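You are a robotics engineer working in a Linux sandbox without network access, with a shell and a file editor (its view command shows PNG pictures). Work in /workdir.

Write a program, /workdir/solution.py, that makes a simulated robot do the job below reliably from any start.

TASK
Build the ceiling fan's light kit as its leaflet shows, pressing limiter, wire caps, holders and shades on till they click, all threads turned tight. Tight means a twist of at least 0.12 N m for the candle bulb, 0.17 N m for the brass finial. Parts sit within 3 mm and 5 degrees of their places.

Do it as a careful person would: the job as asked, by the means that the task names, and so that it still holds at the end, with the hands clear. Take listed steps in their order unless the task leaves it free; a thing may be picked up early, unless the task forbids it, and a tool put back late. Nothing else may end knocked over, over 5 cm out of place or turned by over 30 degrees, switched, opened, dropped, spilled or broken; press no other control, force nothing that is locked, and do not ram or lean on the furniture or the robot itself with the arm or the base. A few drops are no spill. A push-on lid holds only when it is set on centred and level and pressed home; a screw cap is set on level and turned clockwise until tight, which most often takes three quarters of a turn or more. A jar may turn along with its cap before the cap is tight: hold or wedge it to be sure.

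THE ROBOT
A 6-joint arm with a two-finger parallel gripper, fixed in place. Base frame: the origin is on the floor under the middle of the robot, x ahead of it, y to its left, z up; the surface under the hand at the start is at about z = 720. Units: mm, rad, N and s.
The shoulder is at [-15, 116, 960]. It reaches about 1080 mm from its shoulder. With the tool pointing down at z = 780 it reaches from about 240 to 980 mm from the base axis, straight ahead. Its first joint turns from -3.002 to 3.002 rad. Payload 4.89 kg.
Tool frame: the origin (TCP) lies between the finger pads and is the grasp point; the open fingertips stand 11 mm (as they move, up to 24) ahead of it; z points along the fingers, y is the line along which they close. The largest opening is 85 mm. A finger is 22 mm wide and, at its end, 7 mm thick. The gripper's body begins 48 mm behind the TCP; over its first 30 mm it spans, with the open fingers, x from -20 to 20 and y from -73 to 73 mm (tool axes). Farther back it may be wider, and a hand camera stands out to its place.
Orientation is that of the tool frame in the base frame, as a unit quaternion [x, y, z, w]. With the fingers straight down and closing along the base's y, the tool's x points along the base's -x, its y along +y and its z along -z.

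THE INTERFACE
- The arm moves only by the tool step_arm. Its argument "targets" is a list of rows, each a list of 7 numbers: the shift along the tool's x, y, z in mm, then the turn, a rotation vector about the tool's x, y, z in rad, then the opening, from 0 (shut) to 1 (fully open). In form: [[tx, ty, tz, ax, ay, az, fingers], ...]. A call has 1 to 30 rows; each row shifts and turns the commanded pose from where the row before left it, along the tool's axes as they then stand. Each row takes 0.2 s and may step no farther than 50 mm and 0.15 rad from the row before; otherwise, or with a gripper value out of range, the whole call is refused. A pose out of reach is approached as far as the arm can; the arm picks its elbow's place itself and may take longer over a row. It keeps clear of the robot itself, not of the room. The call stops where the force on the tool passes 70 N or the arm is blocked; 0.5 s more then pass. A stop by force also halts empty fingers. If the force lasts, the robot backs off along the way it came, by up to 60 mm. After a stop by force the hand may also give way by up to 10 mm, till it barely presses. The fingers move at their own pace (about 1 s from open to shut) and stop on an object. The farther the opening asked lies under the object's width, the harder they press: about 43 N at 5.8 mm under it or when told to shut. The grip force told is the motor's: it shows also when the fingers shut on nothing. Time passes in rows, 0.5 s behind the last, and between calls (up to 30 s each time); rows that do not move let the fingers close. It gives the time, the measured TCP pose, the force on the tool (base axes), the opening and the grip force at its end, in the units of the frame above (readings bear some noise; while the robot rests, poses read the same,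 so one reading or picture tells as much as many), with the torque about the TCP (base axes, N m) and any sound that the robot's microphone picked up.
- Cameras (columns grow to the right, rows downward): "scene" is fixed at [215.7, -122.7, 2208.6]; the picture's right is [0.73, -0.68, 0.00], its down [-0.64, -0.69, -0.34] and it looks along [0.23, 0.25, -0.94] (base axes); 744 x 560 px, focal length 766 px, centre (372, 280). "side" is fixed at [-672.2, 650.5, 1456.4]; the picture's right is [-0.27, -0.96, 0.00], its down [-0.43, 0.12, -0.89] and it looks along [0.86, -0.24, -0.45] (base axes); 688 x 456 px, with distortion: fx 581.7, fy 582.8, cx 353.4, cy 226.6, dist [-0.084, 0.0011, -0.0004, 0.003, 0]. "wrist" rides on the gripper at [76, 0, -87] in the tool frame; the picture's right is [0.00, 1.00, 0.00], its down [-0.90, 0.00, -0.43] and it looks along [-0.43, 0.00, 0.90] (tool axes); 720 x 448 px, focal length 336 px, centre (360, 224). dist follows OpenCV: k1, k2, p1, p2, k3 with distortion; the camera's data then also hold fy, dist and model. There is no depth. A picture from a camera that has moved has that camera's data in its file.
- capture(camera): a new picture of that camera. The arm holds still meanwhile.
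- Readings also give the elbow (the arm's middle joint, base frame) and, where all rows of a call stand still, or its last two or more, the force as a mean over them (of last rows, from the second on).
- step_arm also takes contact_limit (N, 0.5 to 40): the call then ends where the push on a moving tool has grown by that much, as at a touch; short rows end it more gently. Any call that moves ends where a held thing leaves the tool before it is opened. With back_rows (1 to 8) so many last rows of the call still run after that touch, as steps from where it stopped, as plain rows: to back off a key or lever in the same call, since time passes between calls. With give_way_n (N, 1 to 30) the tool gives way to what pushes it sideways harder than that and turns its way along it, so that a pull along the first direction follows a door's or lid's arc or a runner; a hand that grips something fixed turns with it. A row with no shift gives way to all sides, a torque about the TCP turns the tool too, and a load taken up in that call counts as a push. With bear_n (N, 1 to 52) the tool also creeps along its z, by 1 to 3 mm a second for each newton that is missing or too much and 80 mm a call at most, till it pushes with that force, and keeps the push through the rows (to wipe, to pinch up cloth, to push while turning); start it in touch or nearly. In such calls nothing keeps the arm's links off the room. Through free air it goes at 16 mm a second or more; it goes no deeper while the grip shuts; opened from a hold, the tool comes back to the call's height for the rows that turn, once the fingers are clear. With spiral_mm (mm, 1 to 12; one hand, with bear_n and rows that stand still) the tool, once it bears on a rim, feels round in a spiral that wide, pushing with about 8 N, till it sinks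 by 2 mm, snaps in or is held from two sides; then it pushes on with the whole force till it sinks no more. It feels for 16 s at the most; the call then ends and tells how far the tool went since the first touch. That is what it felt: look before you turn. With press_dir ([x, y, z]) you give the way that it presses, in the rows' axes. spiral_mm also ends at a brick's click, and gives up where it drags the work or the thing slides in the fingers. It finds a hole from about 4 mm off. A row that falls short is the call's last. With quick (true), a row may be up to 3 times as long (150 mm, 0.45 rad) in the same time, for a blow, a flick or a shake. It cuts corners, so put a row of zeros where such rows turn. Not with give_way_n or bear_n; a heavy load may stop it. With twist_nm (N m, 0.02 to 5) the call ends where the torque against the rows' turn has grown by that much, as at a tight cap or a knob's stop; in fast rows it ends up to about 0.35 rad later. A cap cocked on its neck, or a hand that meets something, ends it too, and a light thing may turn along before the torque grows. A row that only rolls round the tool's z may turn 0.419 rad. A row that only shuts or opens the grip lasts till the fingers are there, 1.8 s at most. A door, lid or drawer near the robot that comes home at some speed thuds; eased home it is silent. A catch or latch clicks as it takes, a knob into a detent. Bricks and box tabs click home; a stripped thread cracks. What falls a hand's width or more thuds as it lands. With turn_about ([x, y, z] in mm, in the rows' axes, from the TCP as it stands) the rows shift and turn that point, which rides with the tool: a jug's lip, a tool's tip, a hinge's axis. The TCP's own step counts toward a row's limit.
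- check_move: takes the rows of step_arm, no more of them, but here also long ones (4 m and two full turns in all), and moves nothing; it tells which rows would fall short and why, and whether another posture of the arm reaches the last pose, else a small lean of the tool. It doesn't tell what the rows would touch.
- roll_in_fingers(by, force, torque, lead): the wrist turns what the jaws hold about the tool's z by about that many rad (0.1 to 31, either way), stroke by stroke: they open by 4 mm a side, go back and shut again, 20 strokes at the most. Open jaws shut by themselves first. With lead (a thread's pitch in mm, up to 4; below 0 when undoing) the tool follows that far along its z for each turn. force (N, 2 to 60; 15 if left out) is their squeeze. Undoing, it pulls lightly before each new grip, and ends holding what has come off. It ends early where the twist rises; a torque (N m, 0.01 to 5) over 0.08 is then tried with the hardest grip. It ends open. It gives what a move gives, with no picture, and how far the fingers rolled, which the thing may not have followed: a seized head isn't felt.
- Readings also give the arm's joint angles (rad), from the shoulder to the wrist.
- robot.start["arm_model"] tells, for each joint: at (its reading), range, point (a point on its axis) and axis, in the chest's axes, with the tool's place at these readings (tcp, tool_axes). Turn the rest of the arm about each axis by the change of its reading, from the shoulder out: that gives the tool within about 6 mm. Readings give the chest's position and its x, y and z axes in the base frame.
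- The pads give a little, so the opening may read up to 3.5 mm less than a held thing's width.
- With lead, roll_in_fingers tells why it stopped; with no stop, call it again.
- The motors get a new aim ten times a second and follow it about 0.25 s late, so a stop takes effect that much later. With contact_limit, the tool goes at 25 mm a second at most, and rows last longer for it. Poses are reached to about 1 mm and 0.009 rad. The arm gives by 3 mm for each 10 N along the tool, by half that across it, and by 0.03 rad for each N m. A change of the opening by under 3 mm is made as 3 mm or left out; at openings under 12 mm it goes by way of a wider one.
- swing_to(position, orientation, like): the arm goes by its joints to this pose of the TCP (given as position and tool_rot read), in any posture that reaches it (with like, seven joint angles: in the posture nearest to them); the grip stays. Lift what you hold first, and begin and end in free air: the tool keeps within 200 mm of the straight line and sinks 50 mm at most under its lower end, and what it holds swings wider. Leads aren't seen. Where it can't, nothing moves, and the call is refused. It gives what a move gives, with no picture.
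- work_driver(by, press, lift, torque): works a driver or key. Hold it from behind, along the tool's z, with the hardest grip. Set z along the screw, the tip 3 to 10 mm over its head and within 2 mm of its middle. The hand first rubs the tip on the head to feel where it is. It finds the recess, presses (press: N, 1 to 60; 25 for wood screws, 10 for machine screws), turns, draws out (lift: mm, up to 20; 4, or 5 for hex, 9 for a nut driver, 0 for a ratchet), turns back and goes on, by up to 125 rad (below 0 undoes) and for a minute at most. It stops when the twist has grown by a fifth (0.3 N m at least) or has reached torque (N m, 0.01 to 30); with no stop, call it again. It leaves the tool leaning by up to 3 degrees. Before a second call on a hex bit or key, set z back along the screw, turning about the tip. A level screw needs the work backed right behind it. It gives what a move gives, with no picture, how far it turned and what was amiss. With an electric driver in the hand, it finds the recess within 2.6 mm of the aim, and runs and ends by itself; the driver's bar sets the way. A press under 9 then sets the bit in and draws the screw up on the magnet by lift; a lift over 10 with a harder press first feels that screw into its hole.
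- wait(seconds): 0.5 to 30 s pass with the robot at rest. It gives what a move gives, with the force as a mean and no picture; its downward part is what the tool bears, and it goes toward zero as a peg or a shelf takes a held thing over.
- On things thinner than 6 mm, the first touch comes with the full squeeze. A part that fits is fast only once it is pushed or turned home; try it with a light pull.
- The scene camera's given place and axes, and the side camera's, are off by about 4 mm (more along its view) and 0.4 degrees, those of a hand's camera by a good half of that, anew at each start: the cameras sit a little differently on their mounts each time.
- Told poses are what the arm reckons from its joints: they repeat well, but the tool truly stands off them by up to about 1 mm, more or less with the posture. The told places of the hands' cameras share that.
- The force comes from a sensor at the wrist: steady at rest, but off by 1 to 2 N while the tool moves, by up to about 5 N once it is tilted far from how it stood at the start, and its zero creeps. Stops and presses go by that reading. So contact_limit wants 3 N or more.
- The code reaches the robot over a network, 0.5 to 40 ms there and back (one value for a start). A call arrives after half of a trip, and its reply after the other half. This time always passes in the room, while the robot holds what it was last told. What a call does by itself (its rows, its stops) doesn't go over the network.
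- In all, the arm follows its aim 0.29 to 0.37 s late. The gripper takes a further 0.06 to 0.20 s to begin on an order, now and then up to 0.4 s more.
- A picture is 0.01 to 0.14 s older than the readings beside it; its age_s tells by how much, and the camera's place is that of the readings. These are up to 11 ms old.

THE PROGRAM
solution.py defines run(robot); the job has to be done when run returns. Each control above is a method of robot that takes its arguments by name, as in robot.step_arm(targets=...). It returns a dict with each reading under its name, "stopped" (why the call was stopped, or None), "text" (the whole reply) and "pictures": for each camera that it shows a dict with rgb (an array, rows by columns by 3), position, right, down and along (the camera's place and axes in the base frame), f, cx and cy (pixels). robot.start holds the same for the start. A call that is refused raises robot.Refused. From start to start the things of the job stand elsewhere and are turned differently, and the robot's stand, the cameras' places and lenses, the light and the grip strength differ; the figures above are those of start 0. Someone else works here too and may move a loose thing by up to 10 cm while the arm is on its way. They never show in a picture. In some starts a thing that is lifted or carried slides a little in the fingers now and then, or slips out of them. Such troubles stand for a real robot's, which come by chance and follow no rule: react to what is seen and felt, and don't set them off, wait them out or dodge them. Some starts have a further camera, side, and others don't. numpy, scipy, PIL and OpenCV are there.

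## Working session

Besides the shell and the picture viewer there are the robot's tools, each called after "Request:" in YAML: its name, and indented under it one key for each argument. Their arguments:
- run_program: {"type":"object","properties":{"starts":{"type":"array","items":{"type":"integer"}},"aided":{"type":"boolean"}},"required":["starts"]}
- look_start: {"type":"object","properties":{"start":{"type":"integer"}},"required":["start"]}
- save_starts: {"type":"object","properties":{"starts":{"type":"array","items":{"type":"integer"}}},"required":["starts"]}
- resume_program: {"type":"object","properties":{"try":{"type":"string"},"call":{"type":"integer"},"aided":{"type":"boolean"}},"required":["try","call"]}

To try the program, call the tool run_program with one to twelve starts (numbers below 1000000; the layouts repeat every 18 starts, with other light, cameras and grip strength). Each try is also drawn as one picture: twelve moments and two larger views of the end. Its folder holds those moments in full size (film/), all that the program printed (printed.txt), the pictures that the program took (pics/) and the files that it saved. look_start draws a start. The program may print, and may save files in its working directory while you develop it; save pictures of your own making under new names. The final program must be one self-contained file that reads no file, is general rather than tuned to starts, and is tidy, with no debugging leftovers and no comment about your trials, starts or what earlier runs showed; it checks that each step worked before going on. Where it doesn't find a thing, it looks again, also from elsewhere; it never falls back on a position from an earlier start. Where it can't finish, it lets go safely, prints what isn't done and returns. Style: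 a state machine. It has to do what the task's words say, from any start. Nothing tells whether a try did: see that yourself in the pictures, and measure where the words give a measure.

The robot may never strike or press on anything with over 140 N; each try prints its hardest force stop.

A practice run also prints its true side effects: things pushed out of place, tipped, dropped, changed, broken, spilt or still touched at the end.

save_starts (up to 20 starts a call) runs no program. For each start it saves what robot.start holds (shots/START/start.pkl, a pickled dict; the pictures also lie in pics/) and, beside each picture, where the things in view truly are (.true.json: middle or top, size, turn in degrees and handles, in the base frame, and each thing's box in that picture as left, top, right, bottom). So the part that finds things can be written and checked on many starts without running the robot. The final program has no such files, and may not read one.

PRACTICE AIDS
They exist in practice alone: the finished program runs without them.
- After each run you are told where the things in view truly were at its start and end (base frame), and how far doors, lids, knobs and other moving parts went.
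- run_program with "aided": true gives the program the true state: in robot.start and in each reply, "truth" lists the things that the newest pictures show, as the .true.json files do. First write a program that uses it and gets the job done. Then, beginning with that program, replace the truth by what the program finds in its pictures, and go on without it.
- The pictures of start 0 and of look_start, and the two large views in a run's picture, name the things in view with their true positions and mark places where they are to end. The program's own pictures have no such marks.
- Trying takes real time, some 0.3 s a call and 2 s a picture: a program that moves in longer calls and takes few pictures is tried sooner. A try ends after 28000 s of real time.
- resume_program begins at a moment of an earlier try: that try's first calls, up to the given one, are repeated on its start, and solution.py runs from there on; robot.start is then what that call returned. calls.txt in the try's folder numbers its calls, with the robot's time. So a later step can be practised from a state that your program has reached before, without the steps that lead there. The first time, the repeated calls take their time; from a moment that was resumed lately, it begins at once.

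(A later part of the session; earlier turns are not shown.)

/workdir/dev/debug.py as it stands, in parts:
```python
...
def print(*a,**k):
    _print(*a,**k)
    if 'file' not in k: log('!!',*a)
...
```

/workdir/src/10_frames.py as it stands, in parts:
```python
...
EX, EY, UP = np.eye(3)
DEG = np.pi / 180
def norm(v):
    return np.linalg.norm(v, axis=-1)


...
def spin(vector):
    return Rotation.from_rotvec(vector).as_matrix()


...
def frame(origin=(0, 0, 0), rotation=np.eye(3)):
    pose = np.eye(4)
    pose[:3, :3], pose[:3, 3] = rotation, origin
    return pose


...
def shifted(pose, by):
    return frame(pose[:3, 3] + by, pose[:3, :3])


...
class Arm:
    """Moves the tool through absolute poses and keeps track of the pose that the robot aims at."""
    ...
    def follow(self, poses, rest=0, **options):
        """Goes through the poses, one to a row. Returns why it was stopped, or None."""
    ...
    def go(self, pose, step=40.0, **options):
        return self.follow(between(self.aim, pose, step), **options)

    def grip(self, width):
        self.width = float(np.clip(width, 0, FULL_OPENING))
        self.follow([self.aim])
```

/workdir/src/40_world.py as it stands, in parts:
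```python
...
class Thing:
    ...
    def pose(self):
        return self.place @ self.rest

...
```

```bash
cd /workdir && cat src/70_job.py; cat dev/debug.py
```

```text
# --------------------------------------------------------------------------------------- state machine

MOST_SETBACKS, MOST_PLANS = 8, 20


@dataclass(eq=False)
class Seat:
    """One step of the leaflet: a part of this kind at this place on the fitter."""
    kind: Kind
    place: np.ndarray
    part: Thing = None
    fixed: bool = False
    done: bool = False
    clicks: int = 0
    plans: int = 0
    setbacks: int = 0


class Job(Operator):
    """The states of the job. Each does one step and returns the next state."""

    def __init__(self, robot):
        super().__init__(robot)
        self.seats = []
        self.seat = Seat(FITTER, np.zeros(3))
        self.part = self.goal = self.seat_pose = None
        self.jams = 0

    def run(self):
        state = self.survey
        while state:
            try:
                state = state()
            except (Setback, self.robot.Refused) as trouble:
                print(f"{self.seat.kind.name}: {trouble}")
                self.seat.setbacks += 1
                state = self.recover if self.seat.setbacks <= MOST_SETBACKS + 3 else self.report

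    # ---- finding things

    def scan(self, shift):
        """Takes pictures all over the part of the table that the arm reaches."""
        table, views = self.world.table, []
        for row, depth in enumerate((110 + shift, 370 + shift)):
            for along in np.arange(-2, 3)[::(-1) ** row] * 240 + shift:
                target = apply(table.pose, np.array([along, depth - table.half[1], 0]))
                angles = [(tilt * DEG, bearing(-target) + shift / 150) for tilt in (13, 20, 27, 34, 41, 48)]
                if self.go_to_look(target, 440, angles):
                    views.append(self.picture())
        return views

    def circle_fitter(self):
        """Takes close pictures of the fitter from all sides."""
        target, front, views = self.world.fitter.place[:3, 3] + UP * 75, bearing(-self.world.table.pose[:3, 1]), []
        for azimuth, tilt in ((0, 40), (-70, 20), (-130, 38), (-170, 15), (130, 15), (80, 40), (0, 5)):
            angles = [(share * tilt * DEG, front + (azimuth + turn) * DEG) for share in (1, 0.6) for turn in (0, 20, -20)]
            if any(self.go_to_look(target, distance, angles) for distance in (260, 300, 350)):
                views.append(self.picture())
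        return views

    def survey(self):
        """Finds the fitter, calibrates the wrist camera on it, and then finds all else."""
        world, table = self.world, self.world.table
        world.things = []
        views = self.scan(shift=40 * self.seat.setbacks % 130)
        self.calibration.table_tint = table.tint(views)
        world.search((LEAFLET, FITTER), [Patches(view, table) for view in views], most_views=1)
        if world.missing(FITTER):
            raise Setback("it is not to be seen")
        close = self.circle_fitter()
        if len(close) < 4:
            raise Setback("it cannot be seen from enough sides")
        table.pose[2, 3] = calibrate(close, FITTER.pieces, world.fitter.place)[2, 3]
        world.things = []
        world.search(SEARCH_ORDER, [Patches(view, table) for view in views + close])
        if world.missing(FITTER):
            raise Setback("it is no longer where it was seen")
        fitter = world.fitter.place
        self.seats = [Seat(kind, place) for kind in BUILD_ORDER
                      for place in sorted(kind.mount.places, key=lambda place: -norm(apply(fitter, place)[:2]))]
        return self.search

    def search(self):
        """Looks for lost things round their last places, and for what is still missing all over the table."""
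        world = self.world
        for thing in [thing for thing in world.things if thing.lost]:
            patches = []
            for turn, tilt in ((0, 13), (80, 22), (-80, 22), (0, 40)):
                angles = [((tilt + more) * DEG, bearing(-thing.middle) + turn * DEG) for more in (0, 10, 20, 30)]
                if thing.lost and self.go_to_look(thing.place[:3, 3], 430, angles):
                    patches.append(self.look())
                    world.search([thing.kind] * thing.lost, patches)
        for shift in (0, 110):
            if any(world.missing(kind) > 0 for kind in (FITTER, self.seat.kind)) or not self.seat.plans \
                    and any(world.missing(kind) > 0 for kind in SEARCH_ORDER):
                world.search(SEARCH_ORDER, [world.review(view) for view in self.scan(shift)])
        if world.fitter.lost:
            raise Setback("the fitter is not to be seen")
        world.things = [thing for thing in world.things if not thing.lost]
        if not (world.held or self.seat.part or world.all(self.seat.kind)):
            self.seat.setbacks += MOST_SETBACKS // 2
            raise Setback("it is not to be seen")
        return self.carry if world.held else self.choose

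    # ---- moving parts

    def choose(self):
        """Decides on the next step, and on the part and the grasp for it."""
        if all(seat.done for seat in self.seats):
            return self.inspect
        self.seat = seat = next(seat for seat in self.seats if not seat.done)
        if seat.plans >= MOST_PLANS:
            return self.give_up
        if not seat.plans:
            seat.clicks = self.arm.clicks
        seat.plans += 1
        if seat.part and not self.world.fitter.lost:
            return self.check if seat.fixed else self.screw if isinstance(seat.kind.fixing, Thread) else self.snap
        if any(thing.lost for thing in self.world.things) or not self.world.all(seat.kind):
            return self.search
        self.part, self.grasp, self.goal = next_move(self.world, self.arm.aim, seat.kind, seat.place)
        return self.fetch

    def fetch(self):
        """Comes down to the part in two stages, looking at it before each, and takes it."""
        part, grasp, rest = self.part, self.grasp, self.part.rest
        planned = self.planner().pick_pose(part, grasp)
        lead_in = -planned[:3, 2] * LEAD_IN
        self.travel(self.planner().hover(shifted(planned, lead_in)))
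        for close in (False, True):
            if close:
                self.arm.grip(grasp.opening)
                self.creep(shifted(self.planner().pick_pose(part, grasp), lead_in))
            self.look(part)
            tool = self.planner().pick_pose(part, grasp)
            change = difference(planned, tool)
            if part.lost or part.rest is not rest or norm(change[:3]) > 12 or norm(change[3:]) > 0.3 \
                    or self.planner(part).access(tool, grasp, part.kind) < -1:
                self.withdraw()
                return self.choose
        self.take(part, grasp)
        self.jams = 0
        return self.carry

    def carry(self):
        """Brings the part over its seat, and on down to just above it."""
        kind, mount = self.seat.kind, self.seat.kind.mount
        self.seat_pose = self.planner().seating(kind, self.grasp, self.seat.place) if self.goal == "seat" else None
        if self.seat_pose is None:
            return self.park
        planned = self.over_seat()
        self.travel(self.planner().hover(planned, self.load))
        self.look_at_fitter()
        self.check_way_to_seat(planned)
        self.travel(self.planner().hover(self.over_seat(), self.load))
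        self.creep(self.over_seat())
        return self.insert

    def over_seat(self):
        """The pose of the tool with the part just clear over its seat."""
        return shifted(self.world.fitter.place @ self.seat_pose @ self.grasp.tool, UP * self.seat.kind.mount.clear)

    def check_way_to_seat(self, planned):
        kind, over = self.seat.kind, self.over_seat()
        if norm(difference(planned, over)[:3]) > 25 \
                or self.planner().access(shifted(over, -UP * kind.mount.clear), self.grasp, kind, kind.mount.clear) < -2:
            raise Setback("the way to the seat is not as planned")

    def park(self):
        """Puts the part down at a free place."""
        part, handy = self.world.held, self.goal != "aside"
        new = self.planner().parking(part, self.grasp, handy) or self.planner().parking(part, self.grasp, False)
        if not new:
            raise Setback("there is no place to put the part down")
        self.travel(self.planner().hover(shifted(new.pose @ self.grasp.tool, UP * LIFT), self.load))
        self.look()
        tool = new.pose @ self.grasp.tool
        if self.planner().access(tool, self.grasp, part.kind) < -2 \
                or distances(self.planner().pieces, apply(new.pose, part.kind.outline), 10).min() < 8:
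            raise Setback("the place to put the part down is no longer free")
        self.creep(shifted(tool, UP * 12))
        if self.feel(shifted(tool, -UP * 2)) > 9:
            raise Setback("the part met something on its way down")
        self.world.things.append(new)
        self.release()
        return self.choose

    def insert(self):
        """Lines the part up with its seat by sight, and lowers it until it rests there."""
        seat, mount, fitter = self.seat, self.seat.kind.mount, self.world.fitter
        for _ in range(3):
            planned = self.arm.aim
            self.look_at_fitter()
            self.check_way_to_seat(planned)
            change = difference(planned, self.over_seat())
            self.run_through(between(planned, self.over_seat(), 5, 0.05))
            if norm(change[:3]) < 1.5 and norm(change[3:]) < 0.03:
                break
        if not self.lower(shifted(self.over_seat(), -UP * mount.clear), mount):
            self.jams += 1
            self.goal = "seat" if self.jams < 3 else "handy"
            raise Setback("it does not go into its seat")
        if isinstance(seat.kind.fixing, Snap) and seat.kind.fixing.held:
            self.press(seat.clicks)
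        seat.part, seat.fixed = Thing(seat.kind, self.seat_pose), not seat.kind.fixing or self.arm.clicks > seat.clicks
        fitter.parts.append(seat.part)
        self.release()
        return self.choose

    # ---- fastening

    def come_over(self, height, opening, closed, spare=0.0, aside=0.0):
        """Brings the upright hand over the part on its seat; returns its pose with the fingertips at this height on
        the part."""
        seat, fitter = self.seat, self.world.fitter
        point = seat.part.place[:3, 3] + unit(seat.place) * aside + UP * height
        tool = self.planner(seat.part).from_above(apply(fitter.place, point), opening, closed, spare)
        on_part = inverse(fitter.place @ seat.part.place) @ tool
        above = UP * (seat.kind.outline[:, 2].max() - height + 12)
        self.travel(self.planner().hover(tool))
        self.find_part()
        if norm(difference(tool, fitter.place @ seat.part.place @ on_part)[:2]) > 15:
            raise Setback("the fitter is not where it was")
        self.arm.grip(opening)
        self.creep(shifted(fitter.place @ seat.part.place @ on_part, above))
        self.look_at_fitter()
        tool = fitter.place @ seat.part.place @ on_part
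        self.arm.go(shifted(tool, above))
        return tool

    def find_part(self):
        """Makes sure that the part is on its seat, and notes how high it stands. Returns its pose on the fitter."""
        seat, fitter, mount = self.seat, self.world.fitter, self.seat.kind.mount
        view = self.look_at_fitter().view
        screens = self.world.screens(fitter) + fitter.without(seat.part).pieces
        guesses = [fitter.place @ frame(seat.place + UP * z, seat.part.place[:3, :3])
                   for z in np.arange(mount.home, mount.rest + mount.binds, 3.5)]
        fit = max((fit_pose([view], seat.kind.pieces, guess, ON_SEAT, screens) for guess in guesses), key=lambda fit: fit.score)
        if fit.count < 12:
            raise Setback("its seat is hidden")
        pose = inverse(fitter.place) @ fit.pose
        if fit.score < LEAST_SCORE or norm(pose[:2, 3] - seat.place[:2]) > 4:
            fitter.parts.remove(seat.part)
            seat.part = None
            raise Setback("it is not on its seat")
        seat.part.place = frame(seat.place + UP * pose[2, 3], seat.part.place[:3, :3])
        return pose

    def snap(self):
        """Presses the part on with the fingertips until it clicks."""
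        snap = self.seat.kind.fixing
        tool = self.come_over(snap.top, snap.opening, snap.opening, aside=snap.aside)
        if self.feel(shifted(tool, -UP * 5)) > 10:
            raise Setback("it stands too high to be pressed on")
        self.seat.fixed = self.press(self.seat.clicks)
        self.leave(UP * LIFT)
        if not self.seat.fixed:
            raise Setback("it did not click")
        return self.check

    def screw(self):
        """Screws the part on and turns it tight."""
        kind, thread = self.seat.kind, self.seat.kind.fixing
        tool = self.come_over(thread.tips, kind.grip.width + PLAY + 3, kind.grip.width, spare=2.0)
        if self.feel(tool, step=2.5) > 3:
            raise Setback("the fingers met something on their way round it")
        travel = kind.mount.rest - kind.mount.home
        self.seat.fixed = self.run_in(thread, travel / thread.pitch + 2.5) and self.tighten(thread)
        self.arm.grip(kind.grip.width + PLAY + 3)
        self.leave(UP * LIFT)
        if not self.seat.fixed:
            raise Setback("it is not tight")
        return self.check

    def check(self):
        """Looks whether the part sits at its place."""
        seat = self.seat
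        home = seat.place + UP * seat.kind.mount.home
        target = apply(self.world.fitter.place, seat.part.middle)
        if seat.setbacks or norm((self.arm.pose[:3, 3] - target)[:2]) > 40:
            self.go_to_look(target, 280, [(tilt * DEG, bearing(-target)) for tilt in (20, 10, 30)])
        self.arm.grip(FULL_OPENING)
        pose = self.find_part()
        if norm(pose[:3, 3] - home) > 3.5 or angle_between(pose[:3, 2], UP) > 5 * DEG:
            seat.fixed = not seat.kind.fixing
            raise Setback("it does not sit at its place")
        seat.part.place, seat.done = frame(home, seat.part.place[:3, :3]), True
        return self.choose

    # ---- trouble and the end

    def withdraw(self):
        """Backs off to where the hand can travel."""
        if self.planner().rise_needed(self.arm.aim, self.load) > 0:
            self.leave(UP * LIFT * 2 if self.world.held else -self.arm.aim[:3, 2] * LEAD_IN)

    def recover(self):
        self.withdraw()
        if self.seat.setbacks > MOST_SETBACKS:
            return self.give_up
        if not self.seats:
            return self.survey
        if self.world.held:
            return self.search if self.world.fitter.lost else self.carry
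        return self.choose

    def give_up(self):
        if self.world.held:
            self.goal = "aside"
            self.park()
        return self.report

    def inspect(self):
        """Leaves the hand clear above the finished kit."""
        target = self.world.fitter.place[:3, 3] + UP * 120
        self.go_to_look(target, 380, [(tilt * DEG, bearing(-target)) for tilt in (25, 13)])
        self.look(self.world.fitter)
        return self.report

    def report(self):
        undone = [seat.kind.name for seat in self.seats if not seat.done] if self.seats else ["all of the kit"]
        print("Not done: " + ", ".join(undone) if undone else "The light kit is built.")


def run(robot):
    Job(robot).run()


# ======== dev only
import pickle,time as _time,os
np.set_printoptions(precision=1,suppress=True,linewidth=200)
LOG=open('log.txt','w'); _T0=_time.time(); CUR={'n':0,'job':None,'calls':0}
def log(*a):
    j=CUR['job']; print(f"[{j.arm.reading.get('time',0):.0f}s c{CUR['calls']} p{CUR['n']}]" if j else '',*a,file=LOG,flush=True)
def d6(c): return np.array2string(np.r_[c[:3],c[3:]/DEG])
def snapshot(j):
    th=lambda t:dict(kind=t.kind.name,place=t.place,rest=t.rest,parts=[th(p) for p in t.parts],seen=t.seen_from,lost=t.lost)
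    w=j.world
    return dict(table=(w.table.pose,w.table.half),things=[th(t) for t in w.things],held=w.held and th(w.held),grasp=j.grasp and (j.grasp.tool,j.grasp.width),cal=dict(vars(j.calibration),told_mounts=[j.calibration.told_mount]),
                seats=[(s.kind.name,s.place,s.part is not None,s.done,s.fixed) for s in j.seats],aim=j.arm.aim,width=j.arm.width,taken=getattr(j,'taken',None) and j.taken.tool)
def restore(j,d):
    KN={k.name:k for k in SEARCH_ORDER}
    def th(t):
        k=KN[t['kind']]; r=next((r for r in list(k.rests)+[IN_RACK] if np.allclose(r,t['rest'])),t['rest'])
        return Thing(k,t['place'],r,[th(p) for p in t['parts']],t['seen'],t['lost'])
    w=j.world; w.table.pose,w.table.half=d['table']; w.things=[th(t) for t in d['things']]; vars(j.calibration).update(d['cal']); w.held=d['held'] and th(d['held']); j.grasp=j.taken=d['grasp'] and Grasp(*d['grasp'])
    j.seats=[Seat(KN[n],p,None,x[0] if x else f,f) for n,p,h,f,*x in d['seats']]
    for s,(n,p,h,f,*x) in zip(j.seats,d['seats']):
        if h: s.part=next(q for q in w.fitter.parts if q.kind is s.kind and norm(q.place[:2,3]-p[:2])<1)
class Spy:
    def __init__(s,r): s.r=r; s.start=r.start; s.Refused=r.Refused
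    def __getattr__(s,name):
        def call(**k):
            r=getattr(s.r,name)(**k); CUR['calls']+=1
            if name!='capture': CUR['move']=CUR['calls']; CUR.setdefault('tw',[]).append(r['wrist_torque'][2])
            if name!='capture' and (r.get('stopped') or 'heard' in r['text'] or name=='roll_in_fingers' or 'bear_n' in k):
                extra=[l for l in r['text'].split('\n') if not l.startswith(('time','position','tool_rot','force','wrist_torque','opening','grip_force','joint angles','elbow','chest','joints allow','truth','mean force'))]
                log('  ',name,{a:b for a,b in k.items() if a not in('targets','press_dir')},r['position'],'F',r['force'],'o',r['opening'],' | '.join(extra).replace("the commanded pose now lies on the row's line, as far along as the tool got",'')[:260])
            if name=='capture': CUR['pic']=r['pictures']['wrist']; CUR['truth']=r.get('truth')
            return r
        return call
def wrap(cls,name,after=None,before=None):
    f=getattr(cls,name)
    def g(self,*a,**k):
        b=before(self,*a,**k) if before else None
        r=f(self,*a,**k)
        if after: after(self,r,b,*a,**k)
        return r
    g.__name__=name; setattr(cls,name,g)
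LIMIT,MAXSET=9999,99
class DevStop(BaseException): pass
def _state(name):
    def before(j):
        log(name.upper(),j.seat.kind.name,f'real {_time.time()-_T0:.0f}s')
        if _time.time()-_T0>LIMIT or j.seat.setbacks>MAXSET: log('DEV STOP'); raise DevStop
        if name=='choose': pickle.dump(snapshot(j),open(f"state_{CUR['move']}.pkl",'wb'))
    wrap(Job,name,before=before)
for _n in 'survey search choose fetch carry park insert snap screw check recover give_up inspect'.split(): _state(_n)
wrap(Job,'choose',after=lambda j,r,b:r.__name__=='fetch' and log('   plan',j.part.kind.name,j.part.middle,j.goal,'w',round(j.grasp.width),'lean',round(angle_between((j.part.pose@j.grasp.tool)[:3,2],-UP)/DEG)))
def _pic(j,view,b):
    os.makedirs('d',exist_ok=True); CUR['n']+=1; p=dict(CUR['pic']); p['rgb']=cv2.imencode('.png',p['rgb'])[1]
    pickle.dump(dict(pic=p,tool=j.arm.pose,opening=j.arm.opening,truth=CUR['truth'],state=snapshot(j),before=b),open(f"d/{CUR['n']:03d}.pkl",'wb'))
wrap(Operator,'picture',after=_pic,before=lambda j:j.grasp and j.grasp.tool)
_fit=fit_pose; FITS=[]
def fit_pose(*a,**k):
    f=_fit(*a,**k); FITS.append(f); return f
TN={'finial':'brass finial','fitter':'fan light fitter','cover':'hub cover','holder':'shade holder','bulb':'candle bulb','shade':'glass shade','wire cap':'wire cap'}
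def vs_truth(kind,pose,R=np.eye(3)):
    m=apply(pose,kind.middle); c=[t for t in CUR.get('truth') or [] if t['name']==TN.get(kind.name)]
    if not c: return ''
    t=min(c,key=lambda t:norm(t['centre']-m)); return f"truth-est {(t['centre']-m)@R} tilt {t['tilt']}/{angle_between(pose[:3,2],UP)/DEG:.0f}"
def _mg(j,r,old,view):
    t=view.tool; a,b=inverse(old),inverse(j.grasp.tool)
    log('   in hand: origin moved (tool axes)',d6(difference(a,b)),'still %.2f slid %.2f'%(FITS[0].score,max(f.score for f in FITS[1:])),FITS[0].count,'SLID' if j.taken is j.grasp else '',vs_truth(j.world.held.kind,t@b,t[:3,:3]))
wrap(Operator,'measure_grasp',before=lambda j,v:(FITS.clear(),j.grasp.tool)[1],after=_mg)
def _rv(w,r,old,view,wanted=None):
    if wanted in old: log('   saw',wanted.kind.name,'LOST' if wanted.lost else d6(difference(old[wanted][0],wanted.place)),getattr(wanted,'_s',''),vs_truth(wanted.kind,wanted.pose))
    for t in w.things:
        if t not in old: log('   NEW',t.kind.name,t.middle)
        elif t is not wanted and (t.lost!=old[t][2] or norm(t.middle-old[t][1])>6): log('   other',t.kind.name,'LOST' if t.lost else 'moved',old[t][1],t.middle,getattr(t,'_s',''))
wrap(World,'review',before=lambda w,v,wanted=None:{t:(t.place,t.middle,t.lost) for t in w.things},after=_rv)
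def _ms(w,r,b,guesses,*a,**k):
    f=max(FITS,key=lambda f:f.score); guesses[0]._s=f'score {f.score:.2f} n{f.count}'
wrap(World,'measure',before=lambda *a,**k:FITS.clear(),after=_ms)
wrap(Operator,'feel',after=lambda j,r,b,*a,**k:log('   feel short',round(r,1),'F',j.arm.reading['force']))
_ti=Operator.tighten
def _tighten(j,thread):
    CUR['tw']=[]; r=_ti(j,thread); log('   twists',CUR['tw'],r); return r
Operator.tighten=_tighten
_leave=Operator.leave
def _lv(j,step):
    if j.world.held and j.world.held is not CUR.get('ref') and BIAS:
        CUR['ref']=j.world.held; g=j.grasp; j.arm.follow([],rest=1); v=j.picture(); j.grasp=g; v.hand=v.hand[:11]; t=v.tool; k=j.world.held.kind
        f=_fit([v],placed(k.pieces,inverse(g.tool)),t,(3,1,3,.02,.06,.05),placed(finger_model(j.arm.opening-2.5),t),along=t[:3,:3]); m=apply(inverse(g.tool),k.middle)
        log('   BIAS at grip: middle',apply(inverse(t)@f.pose,m)-m,'turn',difference(np.eye(4),inverse(t)@f.pose)[3:]/DEG,'expected middle',m,'opening',j.arm.opening,round(f.score,2))
    if not j.world.held: CUR['ref']=None
    _leave(j,step)
Operator.leave=_lv; BIAS=False
_rt=Operator.run_through
def _run_through(j,poses,rest=1):
    try: _rt(j,poses,rest)
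    except Setback:
        log('   residual',d6(difference(j.arm.pose,poses[-1])),'goal',poses[-1][:3,3],np.round(solve_arm([poses[-1]])[0][0],2).tolist(),j.arm.reading['text'].replace('\n',' | ')[:900]); raise
Operator.run_through=_run_through
_fp=Job.find_part
def _find(j):
    s=j.seat
    try: return _fp(j)
    finally:
        n=len(np.arange(s.kind.mount.home,s.kind.mount.rest+s.kind.mount.binds,3.5)); f=max(FITS[-n:],key=lambda f:f.score); p=inverse(j.world.fitter.place)@f.pose
        log('   part off home',p[:3,3]-s.place-UP*s.kind.mount.home,'tilt',round(angle_between(p[:3,2],UP)/DEG,1),[round(float(f.score),2) for f in FITS[-n:]],f.count,vs_truth(s.kind,f.pose))
Job.find_part=_find
_print=print
def print(*a,**k):
    _print(*a,**k)
    if 'file' not in k: log('!!',*a)
RESUME=None
def run(robot):
    start=robot.start
    if RESUME:
        d=pickle.loads(RESUME); j=Job.__new__(Job); j.robot=Spy(robot); j.arm=Arm(j.robot); j.calibration=Calibration(); j.world=World(Table.__new__(Table)); j.grasp=None
        j.seat=Seat(FITTER,np.zeros(3)); j.part=j.goal=j.seat_pose=None; j.clicks=j.jams=0; restore(j,d); j.arm.aim=d['aim']; j.survey=j.choose; CUR['calls']=CUR['move']=RESUME_CALL
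    else: j=Job(Spy(robot))
    CUR['job']=j
    try: j.run()
    except DevStop: _print('dev stop')
    log('END real',round(_time.time()-_T0))
```

```bash
cd /workdir && cat dev/e37.py; cat dev/sub.py; cat dev/rl.py; cat dev/ins.py; ls runs; nproc
```

```text
def run(robot):
    np.set_printoptions(precision=2,suppress=True,linewidth=200)
    arm=Arm(robot); arm.width=0; out=open('log.txt','w'); P0=arm.pose
    def tr(): return [(t['centre'],t['tilt'],t['yaw']) for t in robot.capture(camera='wrist')['truth'] if t['name']=='shade holder' and norm(np.array(t['centre'][:2])-P0[:2,3])<30]
    def at(z,dx=0,dy=0,yaw=0): return frame((P0[0,3]+dx,P0[1,3]+dy,z),spin(UP*yaw*DEG)@P0[:3,:3])
    arm.go(at(834),step=3,contact_limit=4)
    for yaw in (0,-7,-15,-22,-30,-37,-45,-60,-90,30,60):
        arm.go(at(832,yaw=yaw),rest=1); r=robot.wait(seconds=1); F0=np.array(r['force']); T0=np.array(r['wrist_torque'])
        for z in np.arange(830,815,-0.6):
            arm.follow([at(z,yaw=yaw)])
            if arm.reading['force'][2]-F0[2]>3.5: break
        r=robot.wait(seconds=1)
        print(yaw,'z %.1f'%arm.pose[2,3],(arm.pose[:2,3]-P0[:2,3]).round(1),r['force']-F0,r['wrist_torque']-T0,r['opening'],tr(),file=out,flush=True)
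        arm.go(at(832,yaw=yaw),rest=1)
def sub(f,a,b,n=1):
    f='/workdir/'+f; s=open(f).read(); assert s.count(a)>=1,(f,a); open(f,'w').write(s.replace(a,b) if n==0 else s.replace(a,b,n))
def between(f,a,b,new):
    f='/workdir/'+f; s=open(f).read(); i=s.index(a); j=s.index(b,i+1) if b else len(s); open(f,'w').write(s[:i]+new+s[j:])
exec(open('/workdir/dev/dlib.py').read())
KN={k.name:k for k in SEARCH_ORDER}
def th(t):
    k=KN[t['kind']]; r=next((r for r in list(k.rests)+[IN_RACK] if np.allclose(r,t['rest'])),t['rest'])
    return Thing(k,t['place'],r,[th(p) for p in t['parts']],t['seen'],t['lost'])
def world_of(s):
    w=World(Table.__new__(Table)); w.table.pose,w.table.half=s['table']; w.things=[th(t) for t in s['things']]; w.held=s['held'] and th(s['held']); return w
def pic(run,n):
    run=glob.glob(f'/workdir/runs/{run}*')[0]
    d=pickle.load(open(f'{run}/d/{n:03d}.pkl','rb')); s=d['state']; cal=Calibration(); vars(cal).update(s['cal'])
    p=dict(d['pic']); p['rgb']=cv2.imdecode(p['rgb'],-1); v=View(p,cal,d['opening']); w=world_of(s)
    g=s['grasp'] and Grasp(*s['grasp']); return v,w,g,d
def zoomed(v,items,centre,half=60,scale=4,screens=()):
    c=np.round(v.project(centre)).astype(int); x0,y0=np.clip(c-half,0,v.size-2*half)
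    crop=(x0,y0,x0+2*half,y0+2*half)
    return overlay(v,items,scale,screens,crop)
import re,sys,glob
kind=sys.argv[1]
for p in sorted(q for a in sys.argv[2:] for q in glob.glob(f'/workdir/runs/{a}*/log.txt')):
    print('==',p.split('/')[-2]); on=False; out=''
    for l in open(p):
        m=re.search(r'\] ([A-Z_]+) ([a-z ]+?) real',l)
        if m:
            st=m.group(1); on=m.group(2)==kind and st in('INSERT','SNAP','CHECK','SCREW')
            if on and st=='INSERT' and out: print(out); out=''
            if on: out+=' '+st[:3]
            continue
        if not on: continue
        m=re.search(r'feel short (\S+)',l)
        if m: out+=' f'+m.group(1)
        m=re.search(r"bear_n': (\d+)\} \[\S+ \S+ (\S+)\] F \[(\S+), (\S+), (\S+)\]",l)
        if m: out+=f" {m.group(1)}:{float(m.group(2))%100:.1f}/{float(m.group(5)):.0f}"+('*' if 'snap' in l else '')
        m=re.search(r"part off home \[ *(\S+) +(\S+) +(\S+) *\] tilt (\S+).*?(tilt \d+|$)",l)
        if m: out+=f" (z{m.group(3)} t{m.group(4)} {m.group(5).replace('tilt ','T')})"
        if '!!' in l: out+=' !!'
    print(out[:400])
002_start13
003_start0
004_start0
005_start1
006_start0
007_start0
008_start0
009_start0
010_start0
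011_start0
012_start0
013_start0
014_start0
015_start0
016_start0
017_start0
018_start0
019_start0
020_start0
021_start0
022_start0
023_start1
023_start2
023_start3
023_start4
023_start5
023_start6
023_start7
023_start8
023_start9
024_start0
025_start0
026_start0
027_start0
028_start0
029_start0
030_start0
031_start0
032_start0
033_start1
033_start2
033_start3
033_start4
033_start5
033_start6
034_start6
035_start6
036_start6
037_start6
2
```

```bash
cd /workdir && python3 dev/ins.py holder runs/033_start2 2>/dev/null | head -40; cat dev/ev.py; cat dev/slides.py; cat dev/hands.py
```

```text
import re,sys,glob
for p in sorted(q for a in sys.argv[1:] for q in glob.glob(f'/workdir/runs/{a}*/log.txt')):
    print('==',p.split('/')[-2])
    for i,l in enumerate(open(p),1):
        l=re.sub(r' +',' ',l.strip()); show=any(k in l for k in ('LOST','NEW','other ','!!','pop','thud','crack','left the tool'))
        if 'left the tool' in l and "'contact" not in l and ' o 85' in l: show=False
        m=re.search(r'saw (\w[\w ]*) \[([^\]]*)\]',l)
        if m:
            v=list(map(float,m.group(2).split())); show|=(v[0]**2+v[1]**2)**.5>3 or (abs(v[5])>2 and m.group(1) in('fitter','bulb','limiter'))
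        if show: print(i,l[:170].replace('truth-est','te'))
exec(open('/workdir/dev/hands.py').read())
TN={'finial':'brass finial','cover':'hub cover','holder':'shade holder','bulb':'candle bulb','shade':'glass shade','wire cap':'wire cap','limiter':'wattage limiter'}
np.set_printoptions(precision=1)
runs=sorted(os.path.basename(p) for a in sys.argv[1:] for p in glob.glob(f'/workdir/runs/{a}*'))
for name in TN:
    K=KN[name]; E=[]
    for run,n,G in holds(runs,name):
        d=pickle.load(open(f'/workdir/runs/{run}/d/{n:03d}.pkl','rb')); t=d['tool']; P=t@inverse(G); m=apply(P,K.middle)
        c=[q for q in d['truth'] or [] if q['name']==TN[name]]
        if not c: continue
        q=min(c,key=lambda q:norm(q['centre']-m)); e=(q['centre']-m)@t[:3,:3]; dt=q['tilt']-angle_between(P[:3,2],UP)/DEG
        if norm(e)>60: continue
        E.append(np.r_[e,dt])
        if norm(e)>3.2 or abs(dt)>2.5: print('  ',run,n,name,e,'tilt',q['tilt'],round(dt,1),'down in tool',-t[2,:3])
    if E: print(name,len(E),'mean',np.mean(E,0),'sd',np.std(E,0))
exec(open('/workdir/dev/rl.py').read())
def holds(runs,name):
    """in-hand pictures: (run,n,pick-based grasp tool)"""
    out=[]
    for run in runs:
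        base=None; prev=None
        for f in sorted(glob.glob(f'/workdir/runs/{run}/d/*.pkl')):
            d=pickle.load(open(f,'rb')); s=d['state']; h=s['held']
            if not h: base=None; continue
            if base is None: base=d['before']
            if h['kind']==name: out.append((run,int(f[-7:-4]),base))
    return out
RUNS=[f'033_start{s}' for s in range(1,7)]
```

```bash
cd /workdir && python3 dev/ins.py holder 033 ; python3 dev/ins.py bulb 033; python3 dev/ins.py shade 033_start2; cat dev/e35.py dev/e36.py
```

```text
== 033_start1
 INS f20.4 24:16.2/18 32:9.9/30* CHE (z0.4 t0.5 T0)
 INS f19.6 24:16.8/20 32:11.8/31* CHE (z0.1 t0.6 T0)
 INS f20.6 24:18.1/19 32:12.2/28 39:7.6/37* CHE (z0.8 t0.2 T0)
 INS f19.7 24:16.4/17 32:10.9/29* CHE (z0.4 t0.2 T0)
== 033_start2
 INS f20.7 24:18.3/19 32:12.5/27 39:7.2/36* CHE (z0.1 t0.7 T0)
 INS f17.3 24:13.7/12* CHE (z0.3 t1.2 T1)
 INS f21.9 24:18.0/19 32:12.9/31* CHE (z0.5 t0.3 T0)
 INS f20.6 24:17.3/18 32:12.4/31* CHE (z0.6 t0.2 T0)
== 033_start3
 INS f20.7 24:18.3/20 32:15.3/30 39:7.6/33* CHE (z0.3 t0.4 T0)
 INS f20.8 24:17.2/19 32:11.4/21* CHE (z0.5 t0.4 T0)
 INS f20.5 24:15.5/18 32:11.5/31* CHE (z0.5 t0.1 T0)
 INS f19.8 24:16.5/18 32:8.0/24* CHE (z0.4 t0.3 T0)
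== 033_start4
 INS f21.0 24:17.3/19 32:11.3/24* CHE (z1. t1.6 T1)
 INS f21.0 24:16.8/19 32:11.7/30* CHE (z0.3 t0.6 T0)
 INS f20.6 24:16.2/18 32:8.3/27* CHE (z0.7 t0.5 T0)
 INS f19.5 24:17.0/18 32:11.9/29* CHE (z0.1 t0.5 T0)
== 033_start5
 INS f19.7 24:15.8/20 32:8.1/28* CHE (z0.5 t0.1 T0)
 INS f19.2 24:12.2/11* CHE (z0.3 t0.4 T0)
 INS f20.9 24:17.2/18 32:10.9/29* CHE (z0.5 t0.1 T0)
 INS f20.9 24:16.9/18 32:9.2/22* CHE (z1.2 t2.1 T2)
== 033_start6
 INS f20.3 24:16.6/19 32:8.5/23* CHE (z1.2 t1.4 T0)
 INS f21.2 24:17.1/18 32:12.5/32* CHE (z0.8 t1.1 T0)
 INS f19.2 24:16.2/18 32:8.7/28* CHE (z0.4 t0.4 T0)
 INS f20.4 24:18.0/17 32:12.9/29 39:2.9/27 45:85.7/21 50:80.7/50 SNA (z2.3 t1.0 T16) f12.4 !! SNA (z2.9 t1.2 T16) f10.9 !! SNA (z3.3 t0.5 T16) f10.8 !! SNA (z3.5 t1.2 T16) f10.6 !! SNA (z2.8 t1.3 T16) f12.0 !! SNA (z3.3 t1.3 T16) f10.6 !!
== 033_start1
 INS f6.2 SCR (z6.2 t0.6 T0) f0.3 15:63.2/15 CHE (z-0.8 t0.5 T0)
 INS f6.2 SCR (z7.2 t0.3 T0) f0.1 15:64.9/15 CHE (z-1.2 t0.3 T0)
 INS f15.3 11:78.7/10 f14.9 11:78.3/9 f15.3 11:78.6/12 f15.2 11:78.7/12 f15.1 11:78.5/9 f14.5 11:77.9/9 f12.3 11:68.1/2 SCR (z6.6 t0.8 T22) !!
 INS f7.2 SCR (z6.9 t0.3 T0) f0.2 15:65.0/15 CHE (z-0.2 t0.2 T0)
== 033_start2
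 INS f7.2 SCR (z6.6 t0.5 T0) f0.2 15:65.0/14 CHE (z-0.9 t1.3 T0)
 INS f6.2 SCR (z6.8 t0.5 T0) f0.3 15:66.0/15 CHE (z-0.5 t0.4 T0)
 INS f16.7 11:76.6/11 f16.1 11:76.1/11 f16.4 11:76.4/11 f16.5 11:76.4/11 f16.4 11:76.3/11 f13.7 11:68.0/1 SCR (z7.1 t0.3 T0) f-0.3 15:65.0/15 CHE (z-81.8 t0.2 T0) !! CHE (z0.5 t0.5 T0)
 INS f6.6 SCR (z6.9 t0.7 T0) f-0.4 15:64.6/17 CHE (z-0.7 t1.1 T0)
== 033_start3
 INS f6.9 SCR (z7.2 t0.0 T0) f0.2 15:64.2/15 CHE (z-83.5 t0.2 T0) !! CHE (z-0.4 t0.2 T0)
 INS f6.6 SCR (z6.8 t0.3 T0) f0.1 15:63.8/14 CHE (z0.1 t0.2 T0)
 INS f15.1 11:78.7/9 f14.9 11:78.5/10 f15.3 11:78.9/10 f15.5 11:79.2/9 f15.2 11:78.8/9 f14.7 11:78.1/10 f15.6 11:79.2/10 !!
 INS f15.4 11:78.9/10 f15.1 11:78.7/10 f15.6 11:79.2/9 f15.4 11:78.9/10 f15.2 11:78.8/10 f12.3 11:70.4/5 SCR (z6.9 t0.3 T0) f0.1 15:64.1/15 CHE (z-1.1 t2.3 T0)
 INS f8.6 SCR (z5.5 t0.9 T0) f0.0 15:64.6/13 CHE (z1.3 t0.2 T0)
== 033_start4
 INS f6.8 SCR (z8.2 t0.3 T0) f-0.4 15:64.5/14 CHE (z0.6 t0.4 T0)
 INS f7.1 SCR (z6.8 t0.6 T0) f-0.3 15:65.9/14 CHE (z-1.1 t1.2 T0)
 INS f7.1 SCR (z7.4 t0.3 T0) f-0.5 15:63.3/13 CHE (z-0.8 t0.2 T0)
 INS f7.7 SCR (z7.1 t0.8 T0) f-0.5 15:65.6/14 CHE (z0.1 t0.2 T0)
== 033_start5
 INS f6.5 SCR (z6.4 t0.4 T0) f0.3 15:63.7/15 CHE (z-1.1 t0.3 T0)
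 INS f6.9 SCR (z6.1 t0.6 T0) f-0.0 15:65.3/14 CHE (z-0.7 t0.6 T0)
 INS f6.2 SCR (z7. t0.2 T0) f-0.2 15:64.4/14 CHE (z-0.8 t1.0 T0)
 INS f15.0 11:77.5/11 f14.8 11:77.3/11 f15.2 11:77.9/10 f15.0 11:77.6/10 f15.1 11:77.7/10 f14.3 11:76.8/10 f12.5 11:65.3/1 SCR (z9.5 t0.4 T0) !!
== 033_start6

== 033_start2
 INS f16.3 SNA (z1.5 t0.1 T0) f4.5 24:91.2/20 32:90.1/32* CHE (z1.4 t0.3 T0)
 INS f6.1 SNA (z1.5 t0.0 T0) f2.6 24:90.5/21* CHE (z1.4 t0.3 T0)
 INS f6.8 SNA (z1.5 t0.0 T0) f3.0 24:91.4/24 32:90.2/34* CHE (z1.4 t0.2 T0)
 INS f6.0 SNA (z1.4 t0.1 T0) f2.6 24:90.6/22* CHE (z1.2 t0.3 T0)

def run(robot):
    np.set_printoptions(precision=2,suppress=True,linewidth=200)
    arm=Arm(robot); arm.width=0; out=open('log.txt','w'); P0=arm.pose
    def tr(): return [(t['centre'],t['tilt']) for t in robot.capture(camera='wrist')['truth'] if t['name']=='shade holder' and norm(np.array(t['centre'][:2])-P0[:2,3])<30]
    def pr(tag,t=False): r=arm.reading; print(tag,'z %.1f'%arm.pose[2,3],(arm.pose[:2,3]-P0[:2,3]).round(1),r['force'],r['wrist_torque'],r['opening'],tr() if t else '',r['text'].partition('heard')[2][:12],r['stopped'] and 'STOP' or '',file=out,flush=True)
    def at(z,dx=0,dy=0,yaw=0): return frame((P0[0,3]+dx,P0[1,3]+dy,z),spin(UP*yaw*DEG)@P0[:3,:3])
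    arm.go(at(836),step=3,contact_limit=4); pr('in',True)
    arm.go(at(806),step=1.5,contact_limit=4); pr('touch',True)
    arm.grip(69); pr('released',True)
    arm.go(at(860),step=10); arm.grip(49); pr('up',True)
    arm.go(at(815),step=1.5,contact_limit=4); pr('tips touch',True)
    for f in (8,12,12,16,24,32,39):
        arm.follow([],rest=5,bear_n=f); arm.aim=shifted(arm.pose,-UP*f*.3); pr(f,True)
        if arm.clicks: break
    arm.go(at(880),step=10); pr('away',True)

def run(robot):
    np.set_printoptions(precision=2,suppress=True,linewidth=200)
    arm=Arm(robot); arm.width=0; out=open('log.txt','w'); P0=arm.pose
    def tr(): return [(t['centre'],t['tilt'],t['yaw']) for t in robot.capture(camera='wrist')['truth'] if t['name']=='shade holder' and norm(np.array(t['centre'][:2])-P0[:2,3])<30]
    def pr(tag,t=False): r=arm.reading; print(tag,'z %.1f'%arm.pose[2,3],(arm.pose[:2,3]-P0[:2,3]).round(1),r['force'],r['wrist_torque'],r['opening'],tr() if t else '',r['text'].partition('heard')[2][:12],r['stopped'] and 'STOP' or '',file=out,flush=True)
    def at(z,dx=0,dy=0,yaw=0): return frame((P0[0,3]+dx,P0[1,3]+dy,z),spin(UP*yaw*DEG)@P0[:3,:3])
    def rel(v,yaw=0):
        r=robot.step_arm(targets=[[float(x) for x in np.array(v)@arm.pose[:3,:3]]+[0,0,float(yaw),0]]); arm.take(r,True)
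    arm.go(at(830),step=3,contact_limit=4); pr('in',True); F0=np.array(arm.reading['force'])
    for i in range(34):
        F=np.array(arm.reading['force'])-F0
        rel([F[0]*.1,F[1]*.1,-1.0 if F[2]<33 else 0],YAW*(-1)**(i//4)); pr(i,i%2==0)
        if arm.clicks: break
    pr('end',True)
YAW=0
```

```bash
cd /workdir && cat > dev/e38.py <<'EOF'

def run(robot):
    np.set_printoptions(precision=2,suppress=True,linewidth=200)
    arm=Arm(robot); arm.width=0; out=open('log.txt','w'); P0=arm.pose
    def tr(tag=None):
        r=robot.capture(camera='wrist')
        if tag: cv2.imwrite(f'm_{tag}.png',r['pictures']['wrist']['rgb'][...,::-1])
        return [(t['centre'],t['tilt']) for t in r['truth'] if t['name']=='shade holder' and norm(np.array(t['centre'][:2])-P0[:2,3])<30]
    def pr(tag,t=False): r=arm.reading; print(tag,'z %.1f'%arm.pose[2,3],(arm.pose[:2,3]-P0[:2,3]).round(1),r['force'],r['wrist_torque'],r['opening'],tr(tag) if t else '',r['text'].partition('heard')[2][:12],r['stopped'] and 'STOP' or '',file=out,flush=True)
    def at(z,dx=0,dy=0,yaw=0): return frame((P0[0,3]+dx,P0[1,3]+dy,z),spin(UP*yaw*DEG)@P0[:3,:3])
    arm.go(at(832),step=3,contact_limit=4); pr('in',True)
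    arm.grip(69); pr('released',True)
    arm.go(at(865),step=10); arm.grip(24); pr('up',True)
    arm.go(at(805),step=1.5,contact_limit=4); pr('tips',True)
    for f in (12,18,24,32,39):
        arm.follow([],rest=5,bear_n=f); arm.aim=shifted(arm.pose,-UP*f*.3); pr(f,True)
        if arm.clicks: break
    arm.go(arm.pose); pr('ease',True)
    arm.go(at(880),step=5,contact_limit=5); pr('away',True)
EOF
cat src/10_frames.py dev/e38.py > solution.py; cat runs/035_start6/log.txt; head -12 runs/034_start6/log.txt
```

```text
in z 835.4 [0.3 0. ] [0.6, 0.1, 0.3] [0.0, 0.09, -0.01] 57.6 [([476.0, 215.0, 818.0], 0)]  
touch z 827.8 [ 0.4 -0.3] [0.2, 0.0, 0.4] [0.02, 0.03, 0.01] 57.2 [([476.0, 214.0, 811.0], 2)]  STOP
released z 827.6 [ 0.4 -0.3] [0.5, -0.1, 0.4] [0.04, 0.07, 0.0] 69.2 [([476.0, 214.0, 810.0], 2)]  
up z 860.2 [ 0.4 -0.1] [0.3, -0.4, -0.5] [0.06, 0.04, -0.01] 49.2 [([476.0, 214.0, 810.0], 2)]  
tips touch z 841.4 [0.6 0.2] [0.2, 0.2, 1.3] [-0.02, 0.0, 0.05] 49.2 [([476.0, 214.0, 810.0], 1)]  STOP
8 z 839.8 [0.6 0.1] [-1.0, -0.1, 7.6] [0.0, 0.04, 0.04] 49.2 [([476.0, 214.0, 808.0], 1)]  
12 z 834.3 [0.5 0.3] [-0.1, 0.1, 3.6] [-0.02, -0.03, 0.02] 49.2 [([476.0, 214.0, 803.0], 1)]  
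12 z 832.5 [0.3 0.2] [-3.2, -0.4, 12.3] [-0.01, -0.05, 0.01] 50.0 [([476.0, 214.0, 801.0], 2)]  
16 z 830.1 [ 0.9 -0.1] [-0.1, 0.0, 9.5] [-0.24, 0.02, -0.01] 47.2 [([476.0, 213.0, 801.0], 7)]  
24 z 829.4 [ 0.8 -0.4] [-4.5, -1.5, 22.6] [-0.15, 0.08, 0.0] 48.8 [([476.0, 214.0, 801.0], 8)]  
32 z 826.3 [ 1.5 -2.2] [-4.4, -9.5, 30.0] [-0.49, 0.06, -0.01] 52.4 [([476.0, 214.0, 800.0], 11)]  
39 z 824.8 [ 2. -3.] [-8.4, -12.9, 38.6] [-0.18, 0.07, 0.03] 54.4 [([476.0, 214.0, 799.0], 11)]  
away z 841.8 [0.  1.2] [0.6, 0.4, -0.9] [-0.05, 0.08, 0.0] 49.6 [([476.0, 215.0, 802.0], 16)]  STOP
[[ -0.98  -0.21   0.01 477.3 ]
 [ -0.21   0.98   0.   214.7 ]
 [ -0.01   0.    -1.   853.5 ]
 [  0.     0.     0.     1.  ]]
start z 853.5 [0. 0.] [0.3, -0.2, 0.5] [0.06, 0.05, 0.03] 57.6 [([476.0, 215.0, 836.0], 1)]  
in z 835.8 [0.4 0.1] [0.5, 0.1, 0.3] [0.01, 0.07, 0.0] 57.6 [([476.0, 215.0, 818.0], 0)]  
--- 0 0 z 831.3 [0.3 0.1] [0.0, -0.4, 0.3] [0.06, 0.02, 0.02] 57.6 [([476.0, 215.0, 814.0], 0)]  
830.0 z 829.7 [0.6 0.1] [0.1, -0.1, 0.2] [0.03, 0.01, 0.01] 57.6   
828.5 z 828.3 [ 0.2 -0.1] [0.1, -0.3, 0.4] [0.04, 0.0, 0.01] 57.6   
827.0 z 827.6 [-0.2 -0.2] [-1.8, -0.6, 2.7] [0.0, 0.02, 0.02] 57.2   
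825.5 z 827.2 [-0.1 -0.3] [-3.7, 0.5, 5.2] [0.03, 0.01, 0.02] 57.2   
824.0 z 825.1 [-0.4 -0.4] [-3.5, -3.3, 8.9] [0.03, 0.02, -0.01] 57.2   
```

Request:
resume_program:
  try: "033_start6"
  call: 332
  aided: true

```text
start 6: the program ran to its end; ended at 858 s after 23 calls; force stops 0; side effects: none; picture: runs/038_start6/film.png
truly, at the start (base frame, mm): fan light fitter middle [588.0, 208.0, 791.0], turned -48.0 degrees; hub cover middle [885.0, 99.0, 747.0], turned -139.0 degrees; shade holder middle [801.0, 45.0, 730.0], turned 47.0 degrees; candle bulb middle [905.0, -5.0, 738.0], turned 45.0 degrees; glass shade middle [383.0, 520.0, 768.0], turned -53.0 degrees; shade holder middle [607.0, 15.0, 730.0], turned -50.0 degrees; candle bulb middle [811.0, 217.0, 738.0], turned -36.0 degrees; glass shade middle [532.0, 435.0, 768.0], turned 26.0 degrees; shade holder middle [930.0, -119.0, 730.0], turned -156.0 degrees; candle bulb middle [730.0, -93.0, 738.0], turned -29.0 degrees; glass shade middle [366.0, 278.0, 768.0], turned -34.0 degrees; shade holder middle [815.0, -208.0, 730.0], turned 142.0 degrees; candle bulb middle [895.0, -263.0, 738.0], turned 119.0 degrees; glass shade middle [200.0, 409.0, 768.0], turned -44.0 degrees; wire cap middle [698.0, 85.0, 727.0], turned -66.0 degrees; wire cap middle [755.0, 309.0, 727.0], turned 141.0 degrees
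truly, at the end (base frame, mm): fan light fitter middle [588.0, 208.0, 791.0], turned -48.0 degrees; hub cover middle [588.0, 209.0, 821.0], turned -134.0 degrees; shade holder middle [594.0, 320.0, 796.0], turned 86.0 degrees; candle bulb middle [905.0, -5.0, 738.0], turned 45.0 degrees; glass shade middle [383.0, 520.0, 768.0], turned -53.0 degrees; shade holder middle [699.0, 202.0, 796.0], turned -80.0 degrees; candle bulb middle [811.0, 217.0, 738.0], turned -36.0 degrees; glass shade middle [532.0, 435.0, 768.0], turned 26.0 degrees; shade holder middle [476.0, 215.0, 796.0], turned 150.0 degrees; candle bulb middle [730.0, -93.0, 738.0], turned -29.0 degrees; glass shade middle [366.0, 278.0, 768.0], turned -34.0 degrees; shade holder middle [581.0, 96.0, 796.0], turned -1.0 degrees; candle bulb middle [895.0, -263.0, 738.0], turned 119.0 degrees; glass shade middle [200.0, 409.0, 768.0], turned -44.0 degrees; brass finial middle [588.0, 208.0, 865.0], turned 87.0 degrees; bulb holder middle [775.0, -45.0, 730.0], turned -45.0 degrees
```

```bash
cd /workdir && cat runs/038_start6/log.txt; python3 dev/mont.py v/m.png 3 0.6 0 runs/038_start6/m_{in,up,tips,12,24,away}.png 2>&1 | tail -1; cat dev/mont.py
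```

```text
in z 831.1 [ 0.7 -0.5] [-0.2, 0.0, 0.2] [0.01, 0.07, 0.03] 57.6 [([477.0, 214.0, 814.0], 0)]  
released z 831.1 [ 0.6 -0.4] [0.1, -0.4, 0.4] [0.08, 0.02, 0.04] 69.2 [([474.0, 213.0, 810.0], 16)]  
up z 864.2 [ 0.1 -0.4] [-0.1, 0.1, -0.2] [-0.01, -0.01, 0.01] 24.0 [([474.0, 213.0, 810.0], 18)]  
tips z 851.2 [0.7 0.1] [0.3, 0.1, 0.7] [-0.01, 0.05, 0.02] 24.0 [([473.0, 214.0, 810.0], 18)]  STOP
12 z 841.9 [0.5 0.1] [-3.1, -0.8, 14.5] [0.04, -0.02, 0.01] 24.0 [([473.0, 214.0, 810.0], 18)]  
18 z 841.8 [0.4 0.1] [-3.5, -1.1, 17.1] [0.06, -0.03, 0.02] 24.0 [([473.0, 214.0, 810.0], 18)]  
24 z 840.8 [ 0.4 -0.2] [-5.2, -1.4, 24.6] [0.07, -0.05, 0.0] 24.0 [([473.0, 214.0, 809.0], 18)]  
32 z 822.1 [ 0.2 -0.2] [-2.8, -0.8, 3.2] [0.01, 0.05, 0.03] 23.2 [([476.0, 215.0, 804.0], 2)]  
39 z 814.1 [0.5 0. ] [-9.1, -5.5, 35.7] [0.08, 0.3, 0.0] 24.8 [([476.0, 215.0, 796.0], 0)] : snap 
ease z 814.4 [0.5 0.4] [-1.8, -2.4, 5.0] [0.0, 0.12, -0.02] 23.6 [([476.0, 215.0, 796.0], 0)]  
away z 878.9 [0.  0.4] [-0.1, -0.3, -0.4] [0.05, -0.04, -0.01] 24.0 [([476.0, 215.0, 796.0], 0)]  
IndexError: tuple index out of range
import sys
from PIL import Image
def mont(files,out,cols=2,scale=1.0,crop=None):
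    ims=[Image.open(f).convert('RGB') for f in files]
    if crop: ims=[i.crop(crop) for i in ims]
    ims=[i.resize((int(i.width*scale),int(i.height*scale)),Image.LANCZOS) for i in ims]
    w=max(i.width for i in ims); h=max(i.height for i in ims)
    rows=(len(ims)+cols-1)//cols
    M=Image.new('RGB',(w*cols,h*rows))
    for j,i in enumerate(ims): M.paste(i,((j%cols)*w,(j//cols)*h))
    M.save(out)
if __name__=='__main__':
    out=sys.argv[1]; cols=int(sys.argv[2]); scale=float(sys.argv[3]); crop=None if sys.argv[4]=='-' else tuple(map(int,sys.argv[4].split(',')))
    mont(sys.argv[5:],out,cols,scale,crop)
```

```bash
cd /workdir && python3 dev/mont.py v/m.png 3 1.6 210,110,510,400 runs/038_start6/m_{in,released,up,tips,24,away}.png
```

```text
(no output)
```

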